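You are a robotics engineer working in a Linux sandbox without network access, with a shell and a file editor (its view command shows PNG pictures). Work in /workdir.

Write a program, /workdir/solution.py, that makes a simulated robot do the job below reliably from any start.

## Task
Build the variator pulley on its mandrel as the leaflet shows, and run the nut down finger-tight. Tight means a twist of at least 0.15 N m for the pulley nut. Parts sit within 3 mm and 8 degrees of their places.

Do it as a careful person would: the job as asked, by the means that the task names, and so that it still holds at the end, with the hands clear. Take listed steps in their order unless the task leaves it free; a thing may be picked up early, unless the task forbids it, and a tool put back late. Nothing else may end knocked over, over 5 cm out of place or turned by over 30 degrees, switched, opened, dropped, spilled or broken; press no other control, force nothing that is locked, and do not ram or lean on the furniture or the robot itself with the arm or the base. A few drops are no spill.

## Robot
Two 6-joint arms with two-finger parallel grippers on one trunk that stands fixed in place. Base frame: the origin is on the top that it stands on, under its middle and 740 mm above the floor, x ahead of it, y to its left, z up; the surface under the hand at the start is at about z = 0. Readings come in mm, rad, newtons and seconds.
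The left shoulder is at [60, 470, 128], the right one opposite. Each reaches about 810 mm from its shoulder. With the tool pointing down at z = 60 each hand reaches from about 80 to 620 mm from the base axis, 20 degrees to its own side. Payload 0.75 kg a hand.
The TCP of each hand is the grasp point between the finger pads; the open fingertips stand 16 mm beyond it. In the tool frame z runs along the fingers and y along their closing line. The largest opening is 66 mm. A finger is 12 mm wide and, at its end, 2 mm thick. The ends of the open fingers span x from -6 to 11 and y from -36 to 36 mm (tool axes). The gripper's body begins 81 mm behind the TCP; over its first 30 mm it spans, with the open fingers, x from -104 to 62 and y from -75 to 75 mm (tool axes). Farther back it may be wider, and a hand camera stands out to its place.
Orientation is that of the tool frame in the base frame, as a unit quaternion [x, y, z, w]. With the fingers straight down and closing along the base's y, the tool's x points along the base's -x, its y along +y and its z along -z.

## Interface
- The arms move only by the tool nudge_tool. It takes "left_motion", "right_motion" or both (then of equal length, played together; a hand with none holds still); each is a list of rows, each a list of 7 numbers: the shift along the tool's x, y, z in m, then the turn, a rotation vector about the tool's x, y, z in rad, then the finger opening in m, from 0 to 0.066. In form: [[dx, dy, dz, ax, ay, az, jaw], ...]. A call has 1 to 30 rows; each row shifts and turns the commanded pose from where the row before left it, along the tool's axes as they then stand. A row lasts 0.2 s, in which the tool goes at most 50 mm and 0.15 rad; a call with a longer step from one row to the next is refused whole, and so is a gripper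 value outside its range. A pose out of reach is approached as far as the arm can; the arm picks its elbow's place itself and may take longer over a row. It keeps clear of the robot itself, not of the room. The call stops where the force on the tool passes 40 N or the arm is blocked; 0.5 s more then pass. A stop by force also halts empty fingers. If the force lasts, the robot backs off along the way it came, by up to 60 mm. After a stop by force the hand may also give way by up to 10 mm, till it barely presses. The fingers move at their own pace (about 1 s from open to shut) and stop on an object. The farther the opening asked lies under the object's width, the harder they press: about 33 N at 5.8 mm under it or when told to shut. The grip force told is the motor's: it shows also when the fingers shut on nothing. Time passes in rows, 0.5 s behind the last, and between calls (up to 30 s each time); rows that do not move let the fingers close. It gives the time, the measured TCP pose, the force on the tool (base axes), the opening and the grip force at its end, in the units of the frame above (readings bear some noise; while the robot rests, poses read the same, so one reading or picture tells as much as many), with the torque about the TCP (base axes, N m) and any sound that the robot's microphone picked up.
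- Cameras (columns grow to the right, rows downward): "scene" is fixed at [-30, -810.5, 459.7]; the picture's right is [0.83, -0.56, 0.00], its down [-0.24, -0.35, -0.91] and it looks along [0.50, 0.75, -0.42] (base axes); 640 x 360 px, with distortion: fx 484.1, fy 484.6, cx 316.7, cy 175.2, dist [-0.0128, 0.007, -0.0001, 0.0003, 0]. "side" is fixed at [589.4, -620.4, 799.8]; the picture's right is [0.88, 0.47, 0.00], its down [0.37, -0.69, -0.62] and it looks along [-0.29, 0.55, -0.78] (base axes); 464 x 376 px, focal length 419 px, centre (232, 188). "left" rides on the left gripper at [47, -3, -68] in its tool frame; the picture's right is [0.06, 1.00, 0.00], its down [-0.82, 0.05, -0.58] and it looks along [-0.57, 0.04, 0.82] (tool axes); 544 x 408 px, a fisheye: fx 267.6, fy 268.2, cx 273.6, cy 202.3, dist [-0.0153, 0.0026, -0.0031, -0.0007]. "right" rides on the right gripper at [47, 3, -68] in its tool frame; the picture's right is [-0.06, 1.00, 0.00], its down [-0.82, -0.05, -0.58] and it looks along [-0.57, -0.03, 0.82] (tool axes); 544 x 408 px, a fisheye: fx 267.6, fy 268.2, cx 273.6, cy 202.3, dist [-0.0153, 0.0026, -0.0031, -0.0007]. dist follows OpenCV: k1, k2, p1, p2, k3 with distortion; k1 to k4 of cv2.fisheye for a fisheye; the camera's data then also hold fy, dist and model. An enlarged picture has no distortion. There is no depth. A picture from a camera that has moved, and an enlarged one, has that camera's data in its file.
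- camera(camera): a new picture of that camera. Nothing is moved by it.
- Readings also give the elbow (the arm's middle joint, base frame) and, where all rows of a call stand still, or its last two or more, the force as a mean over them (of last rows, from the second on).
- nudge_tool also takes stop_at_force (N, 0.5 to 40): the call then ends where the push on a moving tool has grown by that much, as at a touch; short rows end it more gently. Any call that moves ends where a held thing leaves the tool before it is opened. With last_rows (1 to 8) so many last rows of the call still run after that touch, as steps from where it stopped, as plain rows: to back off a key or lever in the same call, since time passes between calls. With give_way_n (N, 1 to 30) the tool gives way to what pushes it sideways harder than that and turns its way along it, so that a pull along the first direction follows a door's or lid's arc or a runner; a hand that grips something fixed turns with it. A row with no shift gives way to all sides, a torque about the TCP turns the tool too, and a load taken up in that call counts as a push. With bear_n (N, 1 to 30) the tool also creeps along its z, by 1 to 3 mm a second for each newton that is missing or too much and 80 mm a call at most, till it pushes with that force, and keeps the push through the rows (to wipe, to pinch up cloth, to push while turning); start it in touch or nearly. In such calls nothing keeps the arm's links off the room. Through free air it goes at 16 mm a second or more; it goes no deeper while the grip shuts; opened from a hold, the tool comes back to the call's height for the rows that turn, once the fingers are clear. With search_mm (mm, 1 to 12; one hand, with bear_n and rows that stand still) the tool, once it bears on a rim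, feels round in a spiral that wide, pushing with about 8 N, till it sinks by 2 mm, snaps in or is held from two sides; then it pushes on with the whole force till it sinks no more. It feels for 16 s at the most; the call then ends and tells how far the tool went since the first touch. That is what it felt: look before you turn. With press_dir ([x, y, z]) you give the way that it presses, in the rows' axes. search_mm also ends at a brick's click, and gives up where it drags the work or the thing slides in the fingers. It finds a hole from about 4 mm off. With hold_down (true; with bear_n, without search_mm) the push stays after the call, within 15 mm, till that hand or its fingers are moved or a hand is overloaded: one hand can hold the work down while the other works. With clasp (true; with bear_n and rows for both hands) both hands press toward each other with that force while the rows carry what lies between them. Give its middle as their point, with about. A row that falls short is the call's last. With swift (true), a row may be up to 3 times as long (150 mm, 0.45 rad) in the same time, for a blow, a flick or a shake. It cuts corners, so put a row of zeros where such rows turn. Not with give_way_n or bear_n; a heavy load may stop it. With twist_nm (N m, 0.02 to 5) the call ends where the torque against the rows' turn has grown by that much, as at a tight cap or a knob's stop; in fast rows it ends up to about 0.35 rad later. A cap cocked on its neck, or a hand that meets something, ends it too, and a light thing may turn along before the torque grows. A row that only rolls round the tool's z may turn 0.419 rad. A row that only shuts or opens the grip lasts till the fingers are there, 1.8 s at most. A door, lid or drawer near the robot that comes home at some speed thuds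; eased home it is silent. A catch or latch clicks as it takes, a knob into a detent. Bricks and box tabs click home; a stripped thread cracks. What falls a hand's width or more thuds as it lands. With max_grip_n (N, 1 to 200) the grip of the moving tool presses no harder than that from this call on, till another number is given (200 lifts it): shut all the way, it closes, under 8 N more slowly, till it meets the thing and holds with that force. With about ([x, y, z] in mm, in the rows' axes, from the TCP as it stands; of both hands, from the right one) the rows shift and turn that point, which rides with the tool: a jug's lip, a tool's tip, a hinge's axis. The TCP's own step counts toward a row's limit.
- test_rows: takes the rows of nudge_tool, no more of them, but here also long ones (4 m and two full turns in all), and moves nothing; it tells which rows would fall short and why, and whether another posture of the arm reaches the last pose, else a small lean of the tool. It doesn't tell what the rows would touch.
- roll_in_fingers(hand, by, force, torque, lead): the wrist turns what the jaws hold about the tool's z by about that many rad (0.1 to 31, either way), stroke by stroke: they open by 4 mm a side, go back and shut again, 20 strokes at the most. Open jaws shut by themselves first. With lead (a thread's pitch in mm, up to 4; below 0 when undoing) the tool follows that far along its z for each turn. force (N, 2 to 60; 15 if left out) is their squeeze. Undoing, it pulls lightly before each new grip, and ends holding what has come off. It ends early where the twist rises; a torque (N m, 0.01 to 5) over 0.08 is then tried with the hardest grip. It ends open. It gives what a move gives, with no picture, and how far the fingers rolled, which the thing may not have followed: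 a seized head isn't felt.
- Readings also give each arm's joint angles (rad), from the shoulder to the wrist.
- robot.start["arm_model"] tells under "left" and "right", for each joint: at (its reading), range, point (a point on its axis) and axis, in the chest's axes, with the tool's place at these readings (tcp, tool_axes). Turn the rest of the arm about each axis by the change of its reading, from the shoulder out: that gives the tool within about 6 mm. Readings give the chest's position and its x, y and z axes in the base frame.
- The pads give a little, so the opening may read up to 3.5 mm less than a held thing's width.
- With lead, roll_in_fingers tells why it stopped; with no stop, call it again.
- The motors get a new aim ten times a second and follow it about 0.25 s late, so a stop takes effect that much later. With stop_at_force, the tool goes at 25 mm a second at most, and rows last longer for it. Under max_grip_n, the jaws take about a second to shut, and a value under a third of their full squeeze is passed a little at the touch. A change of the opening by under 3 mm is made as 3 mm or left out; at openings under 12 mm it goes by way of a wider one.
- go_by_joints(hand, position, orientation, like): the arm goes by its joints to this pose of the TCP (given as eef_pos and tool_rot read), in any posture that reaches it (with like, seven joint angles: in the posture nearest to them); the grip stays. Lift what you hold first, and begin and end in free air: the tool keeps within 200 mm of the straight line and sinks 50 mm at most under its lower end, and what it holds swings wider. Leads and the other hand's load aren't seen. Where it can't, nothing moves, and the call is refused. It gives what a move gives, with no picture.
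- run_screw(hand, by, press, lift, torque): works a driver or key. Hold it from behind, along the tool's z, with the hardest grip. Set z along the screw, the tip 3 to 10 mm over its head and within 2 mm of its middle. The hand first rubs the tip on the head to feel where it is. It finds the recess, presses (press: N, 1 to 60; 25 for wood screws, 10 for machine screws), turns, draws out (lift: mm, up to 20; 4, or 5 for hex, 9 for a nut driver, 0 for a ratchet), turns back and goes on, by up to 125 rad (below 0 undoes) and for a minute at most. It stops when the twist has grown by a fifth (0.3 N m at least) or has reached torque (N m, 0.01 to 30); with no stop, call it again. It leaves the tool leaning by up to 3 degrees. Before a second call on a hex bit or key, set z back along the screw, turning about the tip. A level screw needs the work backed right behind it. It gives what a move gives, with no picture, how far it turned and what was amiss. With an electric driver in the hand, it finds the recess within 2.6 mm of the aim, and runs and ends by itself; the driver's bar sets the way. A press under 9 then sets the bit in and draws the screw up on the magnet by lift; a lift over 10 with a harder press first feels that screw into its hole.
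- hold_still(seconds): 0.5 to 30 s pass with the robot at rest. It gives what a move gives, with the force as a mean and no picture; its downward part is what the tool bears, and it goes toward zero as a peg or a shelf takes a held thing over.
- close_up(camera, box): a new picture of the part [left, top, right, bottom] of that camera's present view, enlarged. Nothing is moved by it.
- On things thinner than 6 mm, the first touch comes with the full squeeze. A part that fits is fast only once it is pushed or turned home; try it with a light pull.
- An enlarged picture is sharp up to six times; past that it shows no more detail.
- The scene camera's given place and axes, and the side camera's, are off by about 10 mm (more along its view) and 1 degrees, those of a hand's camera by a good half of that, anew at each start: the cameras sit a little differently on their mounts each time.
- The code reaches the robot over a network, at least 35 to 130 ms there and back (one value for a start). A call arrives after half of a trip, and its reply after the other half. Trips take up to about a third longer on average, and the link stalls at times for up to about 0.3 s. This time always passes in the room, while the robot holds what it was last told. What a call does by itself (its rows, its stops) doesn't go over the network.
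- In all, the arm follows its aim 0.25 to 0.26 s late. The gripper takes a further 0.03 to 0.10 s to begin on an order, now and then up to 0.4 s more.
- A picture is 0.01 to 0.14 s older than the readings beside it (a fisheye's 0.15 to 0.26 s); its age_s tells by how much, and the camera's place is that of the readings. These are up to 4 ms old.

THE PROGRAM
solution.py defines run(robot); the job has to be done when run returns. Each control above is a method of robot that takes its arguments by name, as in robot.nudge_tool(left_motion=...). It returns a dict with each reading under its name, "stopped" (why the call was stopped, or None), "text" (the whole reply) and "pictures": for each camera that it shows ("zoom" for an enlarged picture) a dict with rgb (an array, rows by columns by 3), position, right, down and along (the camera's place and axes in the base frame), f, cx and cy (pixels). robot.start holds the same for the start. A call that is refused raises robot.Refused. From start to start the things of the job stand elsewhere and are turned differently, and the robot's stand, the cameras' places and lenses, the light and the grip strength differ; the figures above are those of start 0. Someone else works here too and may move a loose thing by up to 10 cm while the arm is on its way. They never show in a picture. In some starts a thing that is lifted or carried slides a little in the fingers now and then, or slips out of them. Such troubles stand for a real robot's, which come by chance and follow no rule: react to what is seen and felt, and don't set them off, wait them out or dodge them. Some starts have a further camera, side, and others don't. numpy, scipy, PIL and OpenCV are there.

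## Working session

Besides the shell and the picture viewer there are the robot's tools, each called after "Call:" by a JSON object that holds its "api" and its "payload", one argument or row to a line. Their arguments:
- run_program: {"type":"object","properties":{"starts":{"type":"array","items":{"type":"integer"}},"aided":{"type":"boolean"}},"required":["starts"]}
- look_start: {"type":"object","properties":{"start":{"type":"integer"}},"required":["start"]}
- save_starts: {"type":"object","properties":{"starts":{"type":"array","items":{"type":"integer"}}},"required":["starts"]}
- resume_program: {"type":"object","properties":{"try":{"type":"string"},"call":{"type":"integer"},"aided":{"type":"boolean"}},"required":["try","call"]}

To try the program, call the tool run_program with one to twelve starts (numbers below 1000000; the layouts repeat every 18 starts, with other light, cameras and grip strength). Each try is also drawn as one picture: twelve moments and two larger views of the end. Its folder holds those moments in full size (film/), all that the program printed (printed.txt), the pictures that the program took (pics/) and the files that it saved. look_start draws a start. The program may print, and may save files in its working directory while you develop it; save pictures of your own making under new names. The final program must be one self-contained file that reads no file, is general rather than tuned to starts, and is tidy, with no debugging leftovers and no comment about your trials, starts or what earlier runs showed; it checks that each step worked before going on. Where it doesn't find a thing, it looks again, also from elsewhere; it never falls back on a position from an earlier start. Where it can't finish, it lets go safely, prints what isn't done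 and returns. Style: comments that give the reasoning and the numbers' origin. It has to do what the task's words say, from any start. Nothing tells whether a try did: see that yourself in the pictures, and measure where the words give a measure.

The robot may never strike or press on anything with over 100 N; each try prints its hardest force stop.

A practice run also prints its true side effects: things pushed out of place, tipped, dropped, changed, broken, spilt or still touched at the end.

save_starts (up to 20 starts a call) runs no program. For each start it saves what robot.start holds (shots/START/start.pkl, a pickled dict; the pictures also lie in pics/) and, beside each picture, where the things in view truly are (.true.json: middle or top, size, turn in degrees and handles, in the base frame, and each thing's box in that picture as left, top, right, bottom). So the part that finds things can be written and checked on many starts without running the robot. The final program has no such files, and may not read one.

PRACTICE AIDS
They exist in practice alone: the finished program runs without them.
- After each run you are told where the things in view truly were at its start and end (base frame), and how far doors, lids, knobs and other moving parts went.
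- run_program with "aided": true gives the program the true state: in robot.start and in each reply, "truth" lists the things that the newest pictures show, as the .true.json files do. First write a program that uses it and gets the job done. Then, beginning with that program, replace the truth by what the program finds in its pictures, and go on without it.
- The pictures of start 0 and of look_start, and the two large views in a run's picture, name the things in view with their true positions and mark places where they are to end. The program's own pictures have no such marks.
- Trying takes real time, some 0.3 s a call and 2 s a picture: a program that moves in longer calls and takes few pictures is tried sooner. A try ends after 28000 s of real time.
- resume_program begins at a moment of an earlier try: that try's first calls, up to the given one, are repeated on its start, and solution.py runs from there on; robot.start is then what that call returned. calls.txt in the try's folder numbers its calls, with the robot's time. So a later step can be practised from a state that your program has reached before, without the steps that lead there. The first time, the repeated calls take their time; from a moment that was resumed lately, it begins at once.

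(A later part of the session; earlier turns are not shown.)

```bash
cd /workdir && ls && wc -l src/*.py && cat mk.sh && diff -r old/src_037 src | head -400
```

```text
a1.py
a2.py
arm.pkl
c1.py
c5.py
dev.py
e.py
e1.py
e2.py
e3.py
e4.py
ed.py
g1.py
l1.py
m2.py
m3.py
m4.py
m5.py
m6.py
mk.sh
mock.py
mont.py
old
out.txt
p1.py
p2.py
p3.py
p4.py
pics
room.pkl
runs
s1.py
s2.py
s3.py
s4.py
s5.py
shots
show.sh
solution.py
src
start0
states
t.py
t1.py
t2.py
t3.py
t4.py
t5.py
t6.py
t7.py
t8.py
t9.py
tr.py
v
v1.py
v2.py
v3.py
v4.py
v5.py
x1.py
x2.py
x3.py
x4.py
x5.py
x6.py
x8.py
x9.py
y1.py
z1.py
z2.py
   216 src/a_geom.py
   232 src/b_view.py
   274 src/c_parts.py
    89 src/d_kin.py
    93 src/e_arm.py
   126 src/f_room.py
   266 src/g_hand.py
    63 src/h_calibrate.py
   125 src/i_chart.py
   192 src/j_lookout.py
   142 src/k_stack.py
   175 src/l_plan.py
    98 src/m_nut.py
   329 src/n_job.py
  2420 total
#!/bin/bash
cd /workdir; cat src/[a-y]_*.py "$@" > solution.py
diff -r old/src_037/c_parts.py src/c_parts.py
259,261c259,263
< PLATE = Kind('ramp plate', 1, plate_shape(), [Z], 3, grips(Z * 4.6, 24, range(-30, 31, 6), ROUND_HUB, floor=3.4))
< GUIDE = Kind('slide guide', 3, guide_shape(), [Z, X, -X, (0, 1, 0.36), (0, -1, 0.36), -Z], 1,
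<              grips(Z * 14.5, 16, ALL_ROUND, (Y, -Y)) + grips(Z * 14.5, 11, ALL_ROUND, (X, -X)), PLASTIC)
---
> # In the plate's last grip, the rim between two notches stands far out on the camera's side.
> PLATE = Kind('ramp plate', 1, plate_shape(), [Z], 3, grips(Z * 4.6, 24, range(-30, 31, 6), ROUND_HUB, floor=3.4)
>              + grips(Z * 4.6, 24, [36], floor=3.4), final=-1)
> GUIDE = Kind('slide guide', 3, guide_shape(), [Z, X, -X, Y, -Y, (0, 1, 0.36), (0, -1, 0.36), -Z], 1,
>              grips(Z * 14.5, 16, ALL_ROUND, (Y, -Y)) + grips(Z * 14.5, 11, ALL_ROUND, (X, -X)), PLASTIC, steady=5)
diff -r old/src_037/d_kin.py src/d_kin.py
10a11
> POLE_ZONE = 56.5    # mm from the base axis; it lets no finger come nearer
diff -r old/src_037/e_arm.py src/e_arm.py
8,9c8,10
< BAND_MIDDLE = np.array([0, -19, -1, 0, -3, 0]) / 1000     # rad, from slow ramps of each joint
< BAND_HALF = np.array([2.8, 14, 6, 1.5, 3, 2.5]) / 1000
---
> BAND_MIDDLE = np.array([0, -20.5, -7, 0, -2, 0]) / 1000     # rad, as the joints show it in slow ramps
> BAND_HALF = np.array([2.8, 14.5, 7, 1.5, 3, 2.5]) / 1000
> BAND_REACH = 500    # mm out to the wrist at which the shoulder has that band; it grows with the weight's lever
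52,61d52
<     def row(self, start, end):
<         step = inv(start) @ end
<         return np.r_[step[:3, 3] / 1000, rotvec(step), self.opening / 1000].tolist()
< 
<     def would_follow(self, path):
<         """Whether the robot lets the arm along a path: it keeps clear of its own stand, by its own reckoning."""
<         poses = [self.command] + [self.chain.forward(q - self.chain.offsets) for q in path]
<         rows = [self.row(start, end) for start, end in zip(poses, poses[1:])]
<         return 'fall short' not in self.robot.test_rows(**{f'{self.side}_motion': rows})['text']
< 
70,71c61,62
<                 rows.append(self.row(self.command, command))
<                 self.command = command
---
>                 row, self.command = inv(self.command) @ command, command
>                 rows.append(np.r_[row[:3, 3] / 1000, rotvec(row), self.opening / 1000].tolist())
92c83,85
<             aim = np.where(moves, q - self.chain.offsets + BAND_MIDDLE + self.edge * BAND_HALF + self.trim, aim)
---
>             lead = BAND_MIDDLE + self.edge * BAND_HALF
>             lead[SHOULDER] *= norm((self.chain.links(q)[1][WRIST] - self.chain.shoulder)[:2]) / BAND_REACH
>             aim = np.where(moves, q - self.chain.offsets + lead + self.trim, aim)
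diff -r old/src_037/g_hand.py src/g_hand.py
81a82,89
>     def leeway(self, tools, width):
>         """By how many mm the fingers could be off some like poses, before the robot keeps the arm off its own body."""
>         read = self.chain.inverse(tools) - self.chain.offsets
>         stated = self.chain.forward(read[0]) @ inv(tools[0]) @ tools
>         fingers = finger_points(width) @ stated[:, :2, :3].swapaxes(1, 2) + stated[:, None, :2, 3]
>         lever = np.linalg.norm((tools[:, :3, 3] - self.chain.shoulder)[:, :2], axis=1)
>         return np.minimum(np.linalg.norm(fingers, axis=2).min(axis=1) - POLE_ZONE, (BASE_LIMIT - abs(read[:, BASE])) * lever)
> 
190,192c198,200
<     def rub(self, tool, shifts):
<         """Move sideways, by these shifts from a pose, under a light push on what the hand has met."""
<         middle = raised(tool, self.height_over(tool) - 3)
---
>     def rub(self, tool, shifts, push=3):
>         """Move sideways, by these shifts from a pose, and aim so many mm into what the hand has met."""
>         middle = raised(tool, self.height_over(tool) - push)
diff -r old/src_037/l_plan.py src/l_plan.py
23c23,24
< RAKE = 90           # mm by which a part is drawn in
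---
> # A part that no grip reaches is drawn in with the ramp plate, held on edge as a scraper.
> RAKE = 80           # mm by which it is drawn
25,27c26,29
< BODY_SPARE = 1      # the corners of the gripper's boxes lie at least that far out in the air
< FINGER_EDGE = finger_ring(0, 0, 0)[1]   # the lower edge of the shut fingers' ends, when the camera is below them
< RAKE_TURNS = np.array([spin(Z, way * DEG) @ spin(Y, -lean * DEG) @ DOWN for way in range(0, 360, 2) for lean in range(20, 75)])
---
> BLADE = np.array([polar(r, a * DEG) + Z * z for r in range(23, 45, 3) for a in range(0, 360, 4) for z in (0, 4)])
> RAKE_GRIP = len(PLATE.grips) - 1
> # Where the rim's lowest point may go: behind the part, beside it, and just clear of the table.
> RIM_PLACES = np.array(list(itertools.product(range(10, 34, 2), range(-24, 25, 3), [ROOMY])))
105,127c107,139
<     def rakes(self):
<         """Ways to draw the part to where it can be gripped, the best first: hand, tool pose on its top, and shift."""
<         shifts = np.array([polar(RAKE, a * DEG) for a in range(0, 360, 10)])
<         shares = np.linspace(0, 1, 10)
<         room = self.room_at(self.part.middle + shares[:, None, None] * shifts)
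<         # It may topple on the way, so the way leads away from whatever is near.
<         free = np.all(room >= np.minimum(room[0] + 0.4 * RAKE * shares[:, None], 25), axis=0) & (room[0] > 0)
<         gain = free * (shifts @ (EASY_PLACE * (1, np.sign(self.part.middle[1]), 1) - self.part.middle))
<         if gain.max() <= 0:
<             return
<         shift, corners = shifts[gain.argmax()], apply(self.part.pose, self.kind.corners)
<         top = corners[corners[:, 2] > corners[:, 2].max() - 1.5]
<         middle = top.mean(axis=0)
<         points = middle + np.multiply.outer([0, 0.35, 0.7], top[::math.ceil(len(top) / 8)] - middle).reshape(-1, 3)
<         points = np.unique(points.round(1), axis=0)
<         tools = (pose(points[:, None], RAKE_TURNS) @ pose(-FINGER_EDGE)).reshape(-1, 4, 4)
<         cost = (np.linalg.norm(points - middle, axis=1)[:, None] + 10 * np.arccos(-RAKE_TURNS[:, 2, 2])).ravel()
<         for hand in self.hands:
<             usable = np.flatnonzero(hand.chain.allows(hand.chain.inverse(tools), 0.25))
<             for stage in (np.eye(4), pose(shift)):
<                 usable = usable[(self.heights.overlap(stage @ tools[usable], finger_points(0), ROOMY) <= ROOMY)
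<                                 & (self.heights.overlap(stage @ tools[usable], BODY, TIGHT) <= BODY_SPARE)]
<             yield from ((hand, tools[i], shift) for i in usable[np.argsort(cost[usable])])
---
>     def rake(self, hands, hold):
>         """How to set the held plate's rim down behind the part and draw it in: hand, tool pose, and shifts from there."""
>         blade, width = apply(hold, BLADE), round(PLATE.widths[RAKE_GRIP])
>         foot, with_part = self.part.middle * (1, 1, 0), self.room.heights()
>         inward = unit(EASY_PLACE * (1, np.sign(foot[1]), 1) - foot)
> 
>         def clear(tools, heights):
>             return np.max([heights.overlap(tools, blade, ROOMY), heights.overlap(tools, finger_points(width), ROOMY),
>                            heights.overlap(tools, BODY, TIGHT)], axis=0) <= 0
> 
>         best, chosen = -np.inf, None
>         for hand, turn in itertools.product(hands, spin(Z, np.arange(0, 360, 2) * DEG)):
>             way = np.arange(0, RAKE, 2.5)[:, None] * -turn[:, 0]
>             if way[-1] @ inward < RAKE / 2 or self.room_at(foot + way).min() < min(self.room_at(foot) - 4, 10):
>                 continue
>             turns = turn @ spin(Y, -np.arange(50, 86, 2) * DEG) @ DOWN
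>             lowest = np.array([t @ blade[np.argmin(blade @ t[2])] for t in turns])
>             tools = pose(foot + (RIM_PLACES @ turn.T)[:, None] - lowest, turns)
>             places, leans = np.nonzero(hand.chain.allows(hand.chain.inverse(tools), 0.5))
>             tools = tools[places, leans]
>             if len(tools):
>                 # Off its middle the rim is higher, so that a toppled part may slip out under it.
>                 worth = np.minimum(hand.leeway(tools, width), 6) - np.abs(RIM_PLACES[places]) @ (0.03, 0.2, 0)
>                 fit = worth > best
>                 fit[fit] = clear(tools[fit], with_part) & clear(pose(way[len(way) // 2]) @ tools[fit], self.heights)
>                 if fit.any():
>                     best, tool = worth[fit].max(), tools[fit][worth[fit].argmax()]
>                     chosen = hand, tool, way[np.logical_and.accumulate(clear(pose(way) @ tool, self.heights))]
>                     note = RIM_PLACES[places][fit][worth[fit].argmax()]  # DBG
>         if not chosen:
>             raise Setback(f'a {self.kind.name} is out of reach')
>         say('  rake', best, note, hand.leeway(chosen[1][None], width))  # DBG
>         return chosen
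diff -r old/src_037/n_job.py src/n_job.py
159,175c159,172
<         part = plan.part
<         self.lose(part, part.middle)    # whatever comes of it, the part needs a new look
<         for hand, tool, shift in itertools.islice(plan.rakes(), 60):
<             if hand.opening:
<                 hand.set_fingers(0)
<             # The aims that overcome the joints' friction lie up to 2.5 mm aside.
<             aside = [raised(tool, -3) @ pose(Y * y) for y in (0, -2.5, 2.5)]
<             hover, *on_top = hand.chain.inverse(np.array([raised(tool, 2 * HOVER), *aside, pose(shift) @ tool]))
<             if hand.would_follow([*np.linspace(hand.q, hover, 6), *on_top]):
<                 say('rake', hand.side, part.middle, 'at', apply(tool, FINGER_EDGE), 'lean', angle_between(tool[:3, 2], -Z) / DEG, 'az', heading(tool[:, 2]) / DEG, shift, on_top[0] - hand.chain.offsets, part.pose[:3, :3].ravel())  # DBG
<                 hand.travel(raised(tool, 2 * HOVER))
<                 hand.creep(raised(tool, 4), 1)
<                 hand.sink(tool, 5)
<                 hand.rub(tool, np.linspace(0, 1, 31)[:, None] * shift)
<                 hand.rise(2 * HOVER)
<                 return
<         raise Setback('no grip on it is within reach')
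---
>         self.lose(plan.part, plan.part.middle)      # whatever comes of it, the part needs a new look
>         hand, tool, way = plan.rake()
>         say('rake', hand.side, plan.part.middle, 'at', apply(tool, FINGER_EDGE), 'lean', angle_between(tool[:3, 2], -Z) / DEG, 'az', heading(tool[:, 2]) / DEG, way[-1], hand.chain.inverse(tool) - hand.chain.offsets, hand.leeway(tool[None]))  # DBG
>         hand.set_fingers(0)
>         hand.travel(pose(way[5] + Z * HOVER) @ tool)
>         hand.creep(raised(tool, 3), 1)
>         if np.ptp(plan.part.triangles, axis=(0, 1)).argmax() == 2:
>             # Pressed hard at once, a tall part shoots its foot away. Like this it topples toward the hand.
>             hand.sink(tool, 1.5)
>             hand.rub(tool, way - Z * np.minimum(0.4 * np.linalg.norm(way, axis=1, keepdims=True), 6), push=1.5)
>         else:
>             hand.sink(tool, 5)
>             hand.rub(tool, way, push=7)
>         hand.rise(2 * HOVER)
```

```bash
cd /workdir && cat src/d_kin.py src/e_arm.py src/f_room.py src/g_hand.py
```

```text
# --------------------------------------------------------------------------
# The arm's geometry: a two-link arm on a turntable, with a ball wrist.
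# --------------------------------------------------------------------------

BASE, SHOULDER, ELBOW, FOREARM, WRIST, ROLL = range(6)
MOVING = [0, 1, 3, 4, 5, 6]               # the readings list seven joints; the third is fixed
LEAST_BEND = 0.36   # rad; a straighter elbow's friction reads as a force near the robot's 40 N stop
BASE_LIMIT = 1.338  # rad; turned farther, the robot finds that the arm would meet its body
POLE_ZONE = 56.5    # mm from the base axis; it lets no finger come nearer
ELBOW_LIMIT = 595   # in y; a wall runs along the table's left end, an arm's width beyond that
LIMIT_MARGIN = np.array([0.012, 0.1, 0.1, 0.2, 0.1, 0.2])


class Chain:
    """Kinematics of one arm. Angles count the same way for both; the left one's readings are mirrored."""

    def __init__(self, start, side):
        model = start['arm_model'][side]
        points = np.array(model['point'])[MOVING]
        mirror = np.sign(model['axis'][0][2])
        self.signs = np.array([mirror, 1, 1, mirror, 1, mirror])
        self.limits = np.array(model['range'])[MOVING]
        self.limits[BASE] = -BASE_LIMIT, BASE_LIMIT
        self.limits[WRIST, 0] = 0       # a straight wrist can't follow sideways steps
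        self.offsets = np.zeros(6)      # true joint angles less their readings
        self.shoulder = points[SHOULDER] + start['chest position']
        base, shoulder = (np.array(model['at'])[MOVING] * self.signs)[:2]
        self.upper = (spin(Z, base) @ spin(Y, shoulder)).T @ (points[ELBOW] - points[SHOULDER]) * (1, 0, 1)
        self.straight = math.atan2(self.upper[0], self.upper[2])    # the elbow's angle when it is straight
        self.lower = norm(points[WRIST] - points[ELBOW])
        self.hand = norm(model['tcp'] - points[WRIST])

    def links(self, q):
        """The tool's pose, and a point on each joint's axis and that axis."""
        table = spin(Z, q[BASE])
        elbow = self.shoulder + table @ spin(Y, q[SHOULDER]) @ self.upper
        forearm = table @ spin(Y, q[SHOULDER] + q[ELBOW]) @ spin(Z, q[FOREARM])
        wrist = elbow + self.lower * forearm[:, 2]
        tool = forearm @ spin(Y, q[WRIST]) @ spin(Z, q[ROLL])
        return (pose(wrist + self.hand * tool[:, 2], tool),
                np.array([self.shoulder, self.shoulder, elbow, wrist, wrist, wrist]),
                np.array([Z, table[:, 1], table[:, 1], forearm[:, 2], forearm[:, 1], tool[:, 2]]))

    def forward(self, q):
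        return self.links(q)[0]

    def jacobian(self, q):
        tool, points, axes = self.links(q)
        return tool, np.vstack([np.cross(axes, tool[:3, 3] - points).T, axes.T])

    def inverse(self, tools):
        """Joint angles with the elbow up, for a pose or a stack of them; nan where out of reach."""
        x, y, z = np.moveaxis(tools[..., :3, 3] - self.hand * tools[..., :3, 2] - self.shoulder, -1, 0)
        upper = norm(self.upper)
        cosine = (x * x + y * y + z * z - upper ** 2 - self.lower ** 2) / (2 * upper * self.lower)
        base, bend = np.arctan2(y, x), np.arccos(np.where(abs(cosine) <= 1, cosine, np.nan))
        shoulder = (np.arctan2(np.hypot(x, y), z) - self.straight
                    - np.arctan2(self.lower * np.sin(bend), upper + self.lower * np.cos(bend)))
        elbow = bend + self.straight
        m = spin(Y, -shoulder - elbow) @ spin(Z, -base) @ tools[..., :3, :3]
        return np.stack([base, shoulder, elbow, np.arctan2(m[..., 1, 2], m[..., 0, 2]),
                         np.arccos(np.clip(m[..., 2, 2], -1, 1)), np.arctan2(m[..., 2, 1], -m[..., 2, 0])], axis=-1)

    def reaching(self, tool):
        """Joint angles that put the TCP there, leaning the tool outward if the arm is too short otherwise."""
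        upper = norm(self.upper)
        longest = math.sqrt(upper ** 2 + self.lower ** 2 + 2 * upper * self.lower * math.cos(LEAST_BEND))
        out = tool[:3, 3] - self.shoulder
        cosine = (out @ out + self.hand ** 2 - longest ** 2) / (2 * norm(out) * self.hand)
        lean = angle_between(tool[:3, 2], out) - math.acos(np.clip(cosine, -1, 1))
        if lean > 0:
            tool = turned(unit(np.cross(tool[:3, 2], out)) * lean, tool[:3, 3]) @ tool
        return self.inverse(tool)

    def allows(self, q, margins=1):
        read, room = q - self.offsets, margins * LIMIT_MARGIN
        elbow = self.shoulder[1] + self.upper[2] * np.sin(q[..., SHOULDER]) * np.sin(q[..., BASE])
        return (np.all((read > self.limits[:, 0] + room) & (read < self.limits[:, 1] - room), axis=-1)
                & (elbow < ELBOW_LIMIT - 10 * margins))

    def strain(self, tools):
        """How awkward poses are: 0 for an easy one with the fingers straight down, inf if out of reach."""
        q = self.inverse(tools)
        bend = q[..., ELBOW] - self.straight
        lean = np.arccos(np.clip(-tools[..., 2, 2], -1, 1))
        strain = (lean / (30 * DEG)) ** 2 + (np.maximum(0.9 - bend, 0) / 0.3) ** 2 + (q[..., ROLL] / 3) ** 4
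        return np.where(self.allows(q, 2.2) & (bend > LEAST_BEND + 0.08), strain, np.inf)


# --------------------------------------------------------------------------
# Driving an arm whose joints stick. A joint comes to rest at the edge of a
# friction band behind its aim, so the aim is put that far ahead of it.
# --------------------------------------------------------------------------

BAND_MIDDLE = np.array([0, -20.5, -7, 0, -2, 0]) / 1000     # rad, as the joints show it in slow ramps
BAND_HALF = np.array([2.8, 14.5, 7, 1.5, 3, 2.5]) / 1000
BAND_REACH = 500    # mm out to the wrist at which the shoulder has that band; it grows with the weight's lever
STANDS_STILL = np.array([0.4, 0.4, 1, 1.5, 0.8, 2]) / 1000  # smaller steps are not worth asking for
ROW_SHIFT, ROW_TURN = 45.0, 0.147                          # just inside the limits of one row
FULL_OPENING = 66.0


class Arm:
    def __init__(self, robot, side):
        self.robot, self.side, self.chain = robot, side, Chain(robot.start, side)
        self.trim = np.zeros(6)         # what the friction model has been missing lately
        self.edge = np.array([1.0, -1, 1, 1, 1, 1])
        self.take(robot.start)
        self.opening = FULL_OPENING
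        self.resynchronise()

    def read(self, name):
        return self.reply[f'{self.side}_{name}']

    def take(self, reply):
        self.reply = reply
        self.stated = pose(self.read('eef_pos'), Rotation.from_quat(self.read('tool_rot')).as_matrix())
        # The angles read to about 0.4 mrad and the position to 0.1 mm; together they are finer.
        angles = np.array(self.read('joint angles'))[MOVING] * self.chain.signs
        tool, jacobian = self.chain.jacobian(angles)
        lever = jacobian[:3] / 0.1
        self.angles = angles + np.linalg.solve(lever.T @ lever + np.eye(6) / 0.0004 ** 2,
                                               lever.T @ (self.stated[:3, 3] - tool[:3, 3]) / 0.1)

    @property
    def q(self):
        return self.angles + self.chain.offsets

    @property
    def tool(self):
        return self.chain.forward(self.q)

    def resynchronise(self):
        """Rows are steps from a commanded pose that is never told, so command a known one."""
        self.command, self.aim = self.stated, self.angles
        with contextlib.suppress(self.robot.Refused):
            self.take(self.robot.go_by_joints(hand=self.side, position=self.read('eef_pos'),
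                                              orientation=self.read('tool_rot'), like=self.read('joint angles')))

    def send(self, aims, **options):
        """Command these joint angles one after another. Tells whether the arm was left to do so."""
        rows = []
        for aim in aims:
            step = difference(self.chain.forward(aim), self.command)
            count = max(1, math.ceil(norm(step[:3]) / ROW_SHIFT), math.ceil(norm(step[3:]) / ROW_TURN))
            for between in np.linspace(self.aim, aim, count + 1)[1:]:
                command = self.chain.forward(between)
                row, self.command = inv(self.command) @ command, command
                rows.append(np.r_[row[:3, 3] / 1000, rotvec(row), self.opening / 1000].tolist())
            self.aim = aim
        for first in range(0, len(rows), 30):
            self.take(self.robot.nudge_tool(**{f'{self.side}_motion': rows[first:first + 30]}, **options))
            if self.reply['stopped']:
                self.command, self.aim = self.stated, self.angles
                return False
            if any('out of reach' in key for key in self.reply):
                say('  REACH', self.aim, [(key, value) for key, value in self.reply.items() if 'out of reach' in key])  # DBG
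                self.resynchronise()
                return False
        return True

    def follow(self, path, rest=0, learn=True, start=None, **options):
        """Take the true joint angles along a path, then stand still for so many rows."""
        aims, aim, anchor = [], self.aim, self.q if start is None else start
        asked = np.zeros(6, bool)
        for q in path:
            moves = np.abs(q - anchor) > STANDS_STILL
            self.edge = np.where(moves, np.sign(q - anchor), self.edge)
            anchor, asked = np.where(moves, q, anchor), asked | moves
            lead = BAND_MIDDLE + self.edge * BAND_HALF
            lead[SHOULDER] *= norm((self.chain.links(q)[1][WRIST] - self.chain.shoulder)[:2]) / BAND_REACH
            aim = np.where(moves, q - self.chain.offsets + lead + self.trim, aim)
            aim[BASE] = np.clip(aim[BASE], *self.chain.limits[BASE])
            aims.append(aim)
        before, aim_before = self.angles, self.aim  # DBG
        done = self.send(aims + [aim] * rest, **options)
        ARMLOG.append((self.side, before, aim_before, np.array(aims), np.array(path) - self.chain.offsets, self.angles, done, learn, rest, self.read('contact_force'), getattr(self, 'load', None) and self.load.kind.name, self.edge, self.trim))  # DBG
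        if done and learn:
            self.trim = np.clip(self.trim + 0.6 * asked * (anchor - self.q), -0.03, 0.03)
        return done


# --------------------------------------------------------------------------
# What stands where, and where a hand fits between it.
# --------------------------------------------------------------------------

CORNER, EXTENT = np.array([-250, -700]), (1100, 1400)    # the mapped piece of table, one cell a mm
TIGHT, ROOMY, PASSING = 1, 4, 14    # mm round the fingers: least, liked, and on the move
BODY_MARGIN = 10                    # more beside the gripper's body, whose shape is known less well; half of it below


class Setback(Exception):
    """A step didn't work, but another look or another way may."""


class Part:
    def __init__(self, kind, placement):
        self.kind, self.pose = kind, placement
        self.seat = self.in_frame = None        # once it is built in: where, and its pose in the stack's frame

    @property
    def middle(self):
        return apply(self.pose, self.kind.middle)

    @property
    def triangles(self):
        return apply(self.pose, self.kind.shape.triangles)


def triangles_of(parts):
    return np.concatenate([NOTHING] + [part.triangles for part in parts])


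def cells_of(points):
    cells = np.clip(np.int32(points[..., :2] - CORNER + 0.5), 0, np.subtract(EXTENT, 1))
    return cells[..., 0], cells[..., 1]


def box_points(low, high, step):
    """Points over the surface of a box."""
    axes = [np.linspace(a, b, math.ceil((b - a) / step) + 1) for a, b in zip(low, high)]
    points = np.array(list(itertools.product(*axes)))
    return points[np.any((points == low) | (points == high), axis=1)]


# The gripper's rail, its motor housing, the camera and the wrist, in the tool's frame.
BODY = np.vstack([box_points((-35, -75, -130), (35, 75, -81), 25), box_points((-108, -30, -150), (-55, 30, -88), 25),
                  box_points((35, -18, -110), (62, 18, -62), 25), box_points((-50, -50, -250), (50, 50, -130), 34)])


@functools.cache
def finger_points(opening):
    points = []
    for side, back in itertools.product((-1, 1), (0, 3, 6, 10, 15, 21, 28, 38, 50, 65, 80)):
        ring = finger_ring(opening, side, back)
        points.append(Shape().outline(ring, 2.5 + back / 5).points)
        points.append(ring)
    return np.vstack(points)


def stand_triangles(chains):
    """The robot's own feet: a pole that leans back, and a plate with a turret under each arm."""
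    shape = Shape().lathe([(46, 0), (46, 42), (0, 42)]).lathe([(28, 42), (28, 600), (0, 600)])
    shape.box((-250, -24, 0), (0, 24, 600))
    for chain in chains:
        foot = Shape().lathe([(122, 0), (122, 20), (0, 20)]).lathe([(72, 20), (72, 170), (0, 170)])
        shape.add(foot.box((-230, -60, 0), (0, 60, 70)), pose(chain.shoulder * (1, 1, 0)))
    return shape.triangles


class Heights:
    """How high things reach over each spot. What is clear at one height is clear above it too."""

    def __init__(self, ground, triangles):
        painted = np.zeros(EXTENT, np.float32)
        tops = triangles[..., 2].max(axis=1)
        corners = np.int32(np.round((triangles[..., :2] - CORNER)[..., ::-1] * 16))
        for i in np.argsort(tops):
            cv2.fillConvexPoly(painted, corners[i], float(tops[i]), shift=4)
        self.maps = {0: np.maximum(painted, ground)}

    def under(self, points, margin=0):
        if margin not in self.maps:
            corner = round(0.55 * margin - 0.1)       # a square and a diamond make an octagon
            square = cv2.dilate(self.maps[0], np.ones((2 * (margin - corner) + 1,) * 2))
            self.maps[margin] = cv2.dilate(square, cv2.getStructuringElement(cv2.MORPH_CROSS, (3, 3)), iterations=corner)
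        return self.maps[margin][cells_of(points)]

    def overlap(self, tools, points, margin):
        """For each of a stack of poses, how much it has to rise for points that ride on it to keep their distance."""
        placed = np.float32(points) @ np.float32(tools[:, :3, :3]).swapaxes(1, 2) + np.float32(tools[:, None, :3, 3])
        return np.max(self.under(placed, margin) + margin - 1 - placed[..., 2], axis=1)

    def hand_overlap(self, tools, opening, margin, leeway=0):
        return np.maximum(self.overlap(tools, finger_points(round(opening)), margin),
                          self.overlap(tools, BODY, max(margin, ROOMY) + BODY_MARGIN) - BODY_MARGIN / 2 - leeway)


class Room:
    def __init__(self, chains):
        self.stand = stand_triangles(chains)
        self.ground = np.zeros(EXTENT, np.float32)     # the trays, the mandrel's base and the walls
        self.mandrel = self.leaflet = None
        self.parts = []

    def add_tray(self, placement):
        """The bar's ends stand out under a washer that lies on it. They count as higher, so that they aren't gripped."""
        shape = Shape().add(TRAY.shape, np.eye(4))
        for side in (-1, 1):
            shape.box((side * 13, BAR_Y - 5, 0), (side * 21, BAR_Y + 5, 26))
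        self.ground = Heights(self.ground, apply(placement, shape.triangles)).maps[0]

    def things(self, without=None):
        return [thing for thing in [self.mandrel, self.leaflet] + self.parts if thing and thing is not without]

    def heights(self, without=None):
        return Heights(self.ground, np.concatenate([self.stand, triangles_of(self.things(without))]))

    def ground_at(self, point):
        return float(self.ground[cells_of(point)])

    def built(self, kind=None):
        return [part for part in self.parts if part.seat and kind in (None, part.kind)]

    def loose(self, kind):
        return [part for part in self.parts if not part.seat and part.kind is kind]


# --------------------------------------------------------------------------
# A hand: an arm with its fingers and its camera.
# --------------------------------------------------------------------------

DOWN = np.diag([-1.0, 1, -1])      # fingers straight down, the camera on the robot's side
SIGHT = unit((-0.22, 0, 1))        # in the tool: the middle of what the camera sees past the fingers
TOUCH = 8       # N; on the way down, the joints' friction reads as up to 5.5
LOOK_TURNS = np.array([spin(Z, way) @ spin(Y, lean * DEG) @ spin(Z, roll - way) @ DOWN
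                       for lean, ways in ((0, 1), (15, 8), (30, 12), (45, 12))
                       for way in np.arange(ways) * 2 * math.pi / ways for roll in np.arange(12) * 30 * DEG])


def fit_held(view, kind, tips, expected):
    """One picture can take a near edge for a far one, so a part counts as moved only if that fits clearly better."""
    firm = fit_edges([Sight(view, kind.shape)], expected, [0.6, 0.6, 0.6, 1.5, 1.5, 1.5], tips, reaches=(12, 8, 5, 3, 2))
    rolls = (0, -8, 8, -16, 16, -24, 24) if kind in (FACE, PLATE) else (0,)
    guesses = [turned(tips[:3, 1] * a * DEG, tips[:3, 3]) @ expected @ turned(Z * roll * DEG)
               for a in (0, -8, 8, -16, 16, -26, 26) for roll in rolls]
    moved = best_fits(view, kind, guesses, [6, 1.5, 6, 3, 6, 5], 7, frame=tips)[0]
    say('   firm %.2f %.0f  moved %.2f %.0f' % (*firm[1:], *moved[1:]))  # DBG
    return moved if moved.support > 1.1 * firm.support + 4 else firm


class Hand(Arm):
    def __init__(self, robot, side):
        start = robot.start
        tool = pose(start[f'{side}_eef_pos'], Rotation.from_quat(start[f'{side}_tool_rot']).as_matrix())
        self.mount = inv(tool) @ stated_pose(start['pictures'][side])
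        self.lens = Lens(start['pictures'][side])
        self.table = np.zeros(3)        # its tints in this camera; the charts tell them
        self.load = self.hold = self.grip = None       # the part in the fingers, its pose in the tool, the grip's number
        self.failures = []      # tool poses at which something went wrong
        self.room = self.other = None
        self.parked = False
        super().__init__(robot, side)

    @property
    def camera(self):
        return self.tool @ self.mount

    def look(self, point=None, radius=None):
        """A picture of all that the camera sees, or an enlarged one of a ball round a point."""
        if point is None:
            picture = self.robot.camera(camera=self.side)['pictures'][self.side]
        else:
            ball = apply(inv(self.camera), point) + radius * np.vstack([np.eye(3), -np.eye(3)])
            pixels = self.lens.pixels(ball)
            low, high = pixels.min(axis=0), pixels.max(axis=0)
            # Boxes under a sixth of the picture show no more, and wide ones come out too stretched.
            half = np.clip(np.max(high - low) / 2, 46, 150)
            middle = np.clip((low + high) / 2, half, self.lens.size - half)
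            box = np.int32(np.round(np.r_[middle - half, middle + half])).tolist()
            picture = self.robot.close_up(camera=self.side, box=box)['pictures']['zoom']
        view = View(picture, self.camera, self.table)
        view.blockers = apply(self.tool, fingers_shape(self.read('grip_width')).triangles)
        return view

    def set_fingers(self, opening):
        self.opening = opening
        self.send([self.aim] * 3)
        return self.read('grip_width')

    def find_fingers(self):
        """Learn how the camera sits on its mount from how the fingers look in it."""
        sights = []
        for opening in (20, 44):
            shape = fingers_shape(self.set_fingers(opening))
            view = self.look(apply(self.tool, (0, 0, 5)), 40)
            view.camera, view.blockers = self.mount, NOTHING
            sights.append(Sight(view, shape))
        self.opening = FULL_OPENING
        depth = unit(TIP[:3, 3] - view.eye)
        slid = sorted((view.slide(shape, pose(depth * d), 14) for d in range(-12, 13, 2)), key=lambda s: -s[0])
        fit = max((fit_edges(sights, start, [8, 8, 8, 1, 1, 1], expected=np.eye(4), reaches=(12, 8, 5, 3, 2))
                   for _, start in slid[:4]), key=lambda fit: fit.match)
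        if fit.match > 0.5:
            self.mount = inv(fit.pose) @ self.mount
        return fit.match

    def leeway(self, tools, width):
        """By how many mm the fingers could be off some like poses, before the robot keeps the arm off its own body."""
        read = self.chain.inverse(tools) - self.chain.offsets
        stated = self.chain.forward(read[0]) @ inv(tools[0]) @ tools
        fingers = finger_points(width) @ stated[:, :2, :3].swapaxes(1, 2) + stated[:, None, :2, 3]
        lever = np.linalg.norm((tools[:, :3, 3] - self.chain.shoulder)[:, :2], axis=1)
        return np.minimum(np.linalg.norm(fingers, axis=2).min(axis=1) - POLE_ZONE, (BASE_LIMIT - abs(read[:, BASE])) * lever)

    def upward(self, q, height):
        """The path straight up from some angles till the TCP is that high, or as far as the joints allow."""
        tool = self.chain.forward(q)
        rise = max(height - tool[2, 3], 0)
        path = (self.chain.reaching(raised(tool, h)) for h in np.linspace(0, rise, math.ceil(rise / 20) + 1)[1:])
        return [q, *itertools.takewhile(self.chain.allows, path)]

    def across(self, start, end):
        """The path by joints between two sets of angles, in steps that fit a row."""
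        shift = norm(self.chain.forward(end)[:3, 3] - self.chain.forward(start)[:3, 3])
        return list(np.linspace(start, end, math.ceil(max(shift / 30, np.abs(end - start).max() / 0.11, 1)) + 1))

    def passes(self, path, heights, margin):
        """Whether hand and load keep that far aside of everything, or well above it."""
        tools = raised(np.array([self.chain.forward(q) for q in path]), margin - PASSING)
        if self.load and heights.overlap(tools, apply(self.hold, self.load.kind.corners), margin).max() > 0:
            return False
        return heights.hand_overlap(tools, max(self.opening, self.read('grip_width')), margin).max() <= 0

    def way(self, start, goal, heights):
        """Three legs from some angles to others: up, across as low as is clear, and down. None if there are none."""
        # A hand may have come to rest just inside a wall's margin, so at last its own place goes unchecked.
        for margin, height, first in [*itertools.product((PASSING, ROOMY), range(0, 340, 15), [0]),
                                      *itertools.product([ROOMY], (200, 260, 320), [1])]:
            up, down = self.upward(start, height), self.upward(goal, height)[::-1]
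            middle = self.across(up[-1], down[0])
            if self.chain.allows(np.array(middle[1:]), 0.3).all() and self.passes(middle[first:], heights, margin):
                return [up[1:], middle[1:], down[1:]]
        return None

    @property
    def parking(self):
        """In front of the arm's own shoulder, out of the other hand's way."""
        return pose(self.chain.shoulder * (1, 1, 0) + (240, 0, 270), DOWN)

    def park(self):
        self.route(self.parking)
        self.parked = True

    def travel(self, tool):
        if not self.other.parked:
            self.other.park()
        self.parked = False
        self.route(tool)

    def route(self, tool):
        goal, heights = self.chain.reaching(tool), self.room.heights(self.load)
        legs = self.way(self.q, goal, heights)
        if not legs:
            by = self.chain.reaching(self.parking)
            there, onward = self.way(self.q, by, heights), self.way(by, goal, heights)
            if not (there and onward):
                raise Setback('there is no clear way')
            legs = there + onward
        legs = [leg for leg in legs if leg]
        for leg in legs:
            self.drive(leg, rest=2 * (leg is legs[-1]), learn=leg is legs[-1])
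            if norm(self.tool[:3, 3] - self.chain.forward(leg[-1])[:3, 3]) > 15:
                raise Setback(f'the {self.side} hand fell short')

    def drive(self, path, **options):
        if not self.follow(path, **options):
            raise Setback(f"the {self.side} hand was stopped: {self.reply['stopped'] or 'out of reach'}")

    def move(self, tool):
        """Go straight to a pose close by."""
        start, step = self.tool, difference(tool, self.tool)
        count = math.ceil(max(norm(step[:3]) / 12, norm(step[3:]) / 0.06, 1))
        self.drive([self.chain.reaching(displaced(start, step * (i + 1) / count)) for i in range(count)], rest=1)

    def height_over(self, tool):
        return self.tool[2, 3] - tool[2, 3]

    def creep(self, tool, tolerance):
        """Come down to just above a pose in ever shorter steps, each of which mends the last one's error."""
        for attempt in range(3):
            if attempt:
                self.move(raised(tool, 10))
            for _ in range(8):
                height, aside = self.height_over(tool), norm((self.tool - tool)[:2, 3])
                say('   creep %.1f %.2f' % (height, aside))  # DBG
                if height < 1.2 or (height < 4 and aside < tolerance):
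                    break
                self.move(raised(tool, max(0.5 * height - 1, 0)))
                if self.read('contact_force')[2] > TOUCH + 2:
                    raise Setback('something is in the way')
            if aside < 1.6 * tolerance:
                return

    def sink(self, tool, beyond):
        """Go down to a pose, and a little beyond, without feedback, so that what is met can guide the hand.

        The arm gives by 1 mm for 1.5 N. A step that falls short under a greater force than its
        friction has met something. Tells how high over the pose it ends.
        """
        aim = height = self.height_over(tool)
        last = None
        while height > 1 - beyond and height - aim < 12:
            step = np.clip(aim + beyond, 1.5, 5)
            aim -= step
            q = self.chain.reaching(raised(tool, aim))
            self.drive([q], learn=False, start=last)
            last, before, height = q, height, self.height_over(tool)
            say('   sink %.1f' % aim, (self.tool - tool)[:3, 3], self.read('contact_force'))  # DBG
            if before - height < 0.6 * step and self.read('contact_force')[2] > TOUCH - 2 * (aim < 0.1 - beyond):
                break
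        return height

    def rub(self, tool, shifts, push=3):
        """Move sideways, by these shifts from a pose, and aim so many mm into what the hand has met."""
        middle = raised(tool, self.height_over(tool) - push)
        self.drive([self.chain.reaching(pose(shift) @ middle) for shift in shifts], learn=False)
        say('   wiggle', (self.tool - tool)[:3, 3], self.read('contact_force'))  # DBG

    def close_on(self, tool, width, wider=0):
        """Come down round something that wide, and shut the fingers on it."""
        opening = self.opening
        self.creep(raised(tool, 4), 0.9)
        if self.sink(tool, 0) > 2.6:        # half of what the fingers get hold of on a hub
            raise Setback('the fingers met something')
        self.set_fingers(0)
        say('  grip', self.read('grip_width'), self.read('finger_force'), (self.tool - tool)[:3, 3])  # DBG
        if not -5 < self.read('grip_width') - width < 1.5 + wider:      # the pads give by up to 3.5 mm
            self.set_fingers(opening)
            raise Setback('the fingers missed it')

    @contextlib.contextmanager
    def gripping(self, tool, width):
        """Hold something that stays on the mandrel, and let go of it whatever happens."""
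        opening = self.opening
        self.close_on(tool, width)
        try:
            yield
        finally:
            stopped = self.reply['stopped']
            self.set_fingers(opening)
            if stopped:
                self.resynchronise()

    def rise(self, height):
        """Lift the open hand. Where a finger still touched a part, the robot takes that for a loss and stops once."""
        above = raised(self.tool, height)
        try:
            self.move(above)
        except Setback:
            self.resynchronise()
            self.move(above)

    def inspect_load(self):
        """See how the part lies in the fingers: as it was taken, or slid along them, tipped or rolled between them."""
        kind, tips, expected = self.load.kind, self.tool @ pose(TIP[:3, 3]), self.tool @ self.hold
        view = self.look(apply(expected, kind.middle), kind.radius + 8)
        dump_hold(view, self, kind, tips, expected)  # DBG
        fit = fit_held(view, kind, tips, expected)
        hold = inv(self.tool) @ kind.equivalent(fit.pose, expected)
        say('  hold', round(fit.match, 2), round(fit.support), difference(hold, self.hold) / [1, 1, 1, DEG, DEG, DEG], self.read('grip_width'))  # DBG
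        keep('hold', view, [(kind.shape, fit.pose)])  # DBG
        if fit.match > 0.5:
            self.hold = hold
        return fit.match > 0.5

    def would_see(self, tool, points):
        """The share of some points that the camera would see from a pose, past the fingers and their load."""
        camera = tool @ self.mount
        hiding = np.concatenate([fingers_shape(self.read('grip_width')).triangles, apply(self.hold, self.load.kind.shape.triangles)])
        rays = points - camera[:3, 3]
        free = first_hit(camera[:3, 3], unit(rays), apply(tool, hiding)) > np.linalg.norm(rays, axis=1)
        return np.mean(free & self.lens.shows(self.lens.pixels(apply(inv(camera), points)), 12))

    def viewpoints(self, point, distance, without=None):
        """Poses from which the camera sees a point from so far, and how awkward each is."""
        sights = LOOK_TURNS @ SIGHT
        tools = pose(point - distance * sights - LOOK_TURNS @ self.mount[:3, 3], LOOK_TURNS)
        heights = self.room.heights(without)
        line = self.mount[:3, 3] + np.arange(0, distance - 45, 6)[:, None] * SIGHT
        free = np.maximum(heights.hand_overlap(tools, FULL_OPENING, 2 * PASSING), heights.overlap(tools, line, ROOMY)) <= 0
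        return tools, np.where(free, self.chain.strain(tools), np.inf), sights
```

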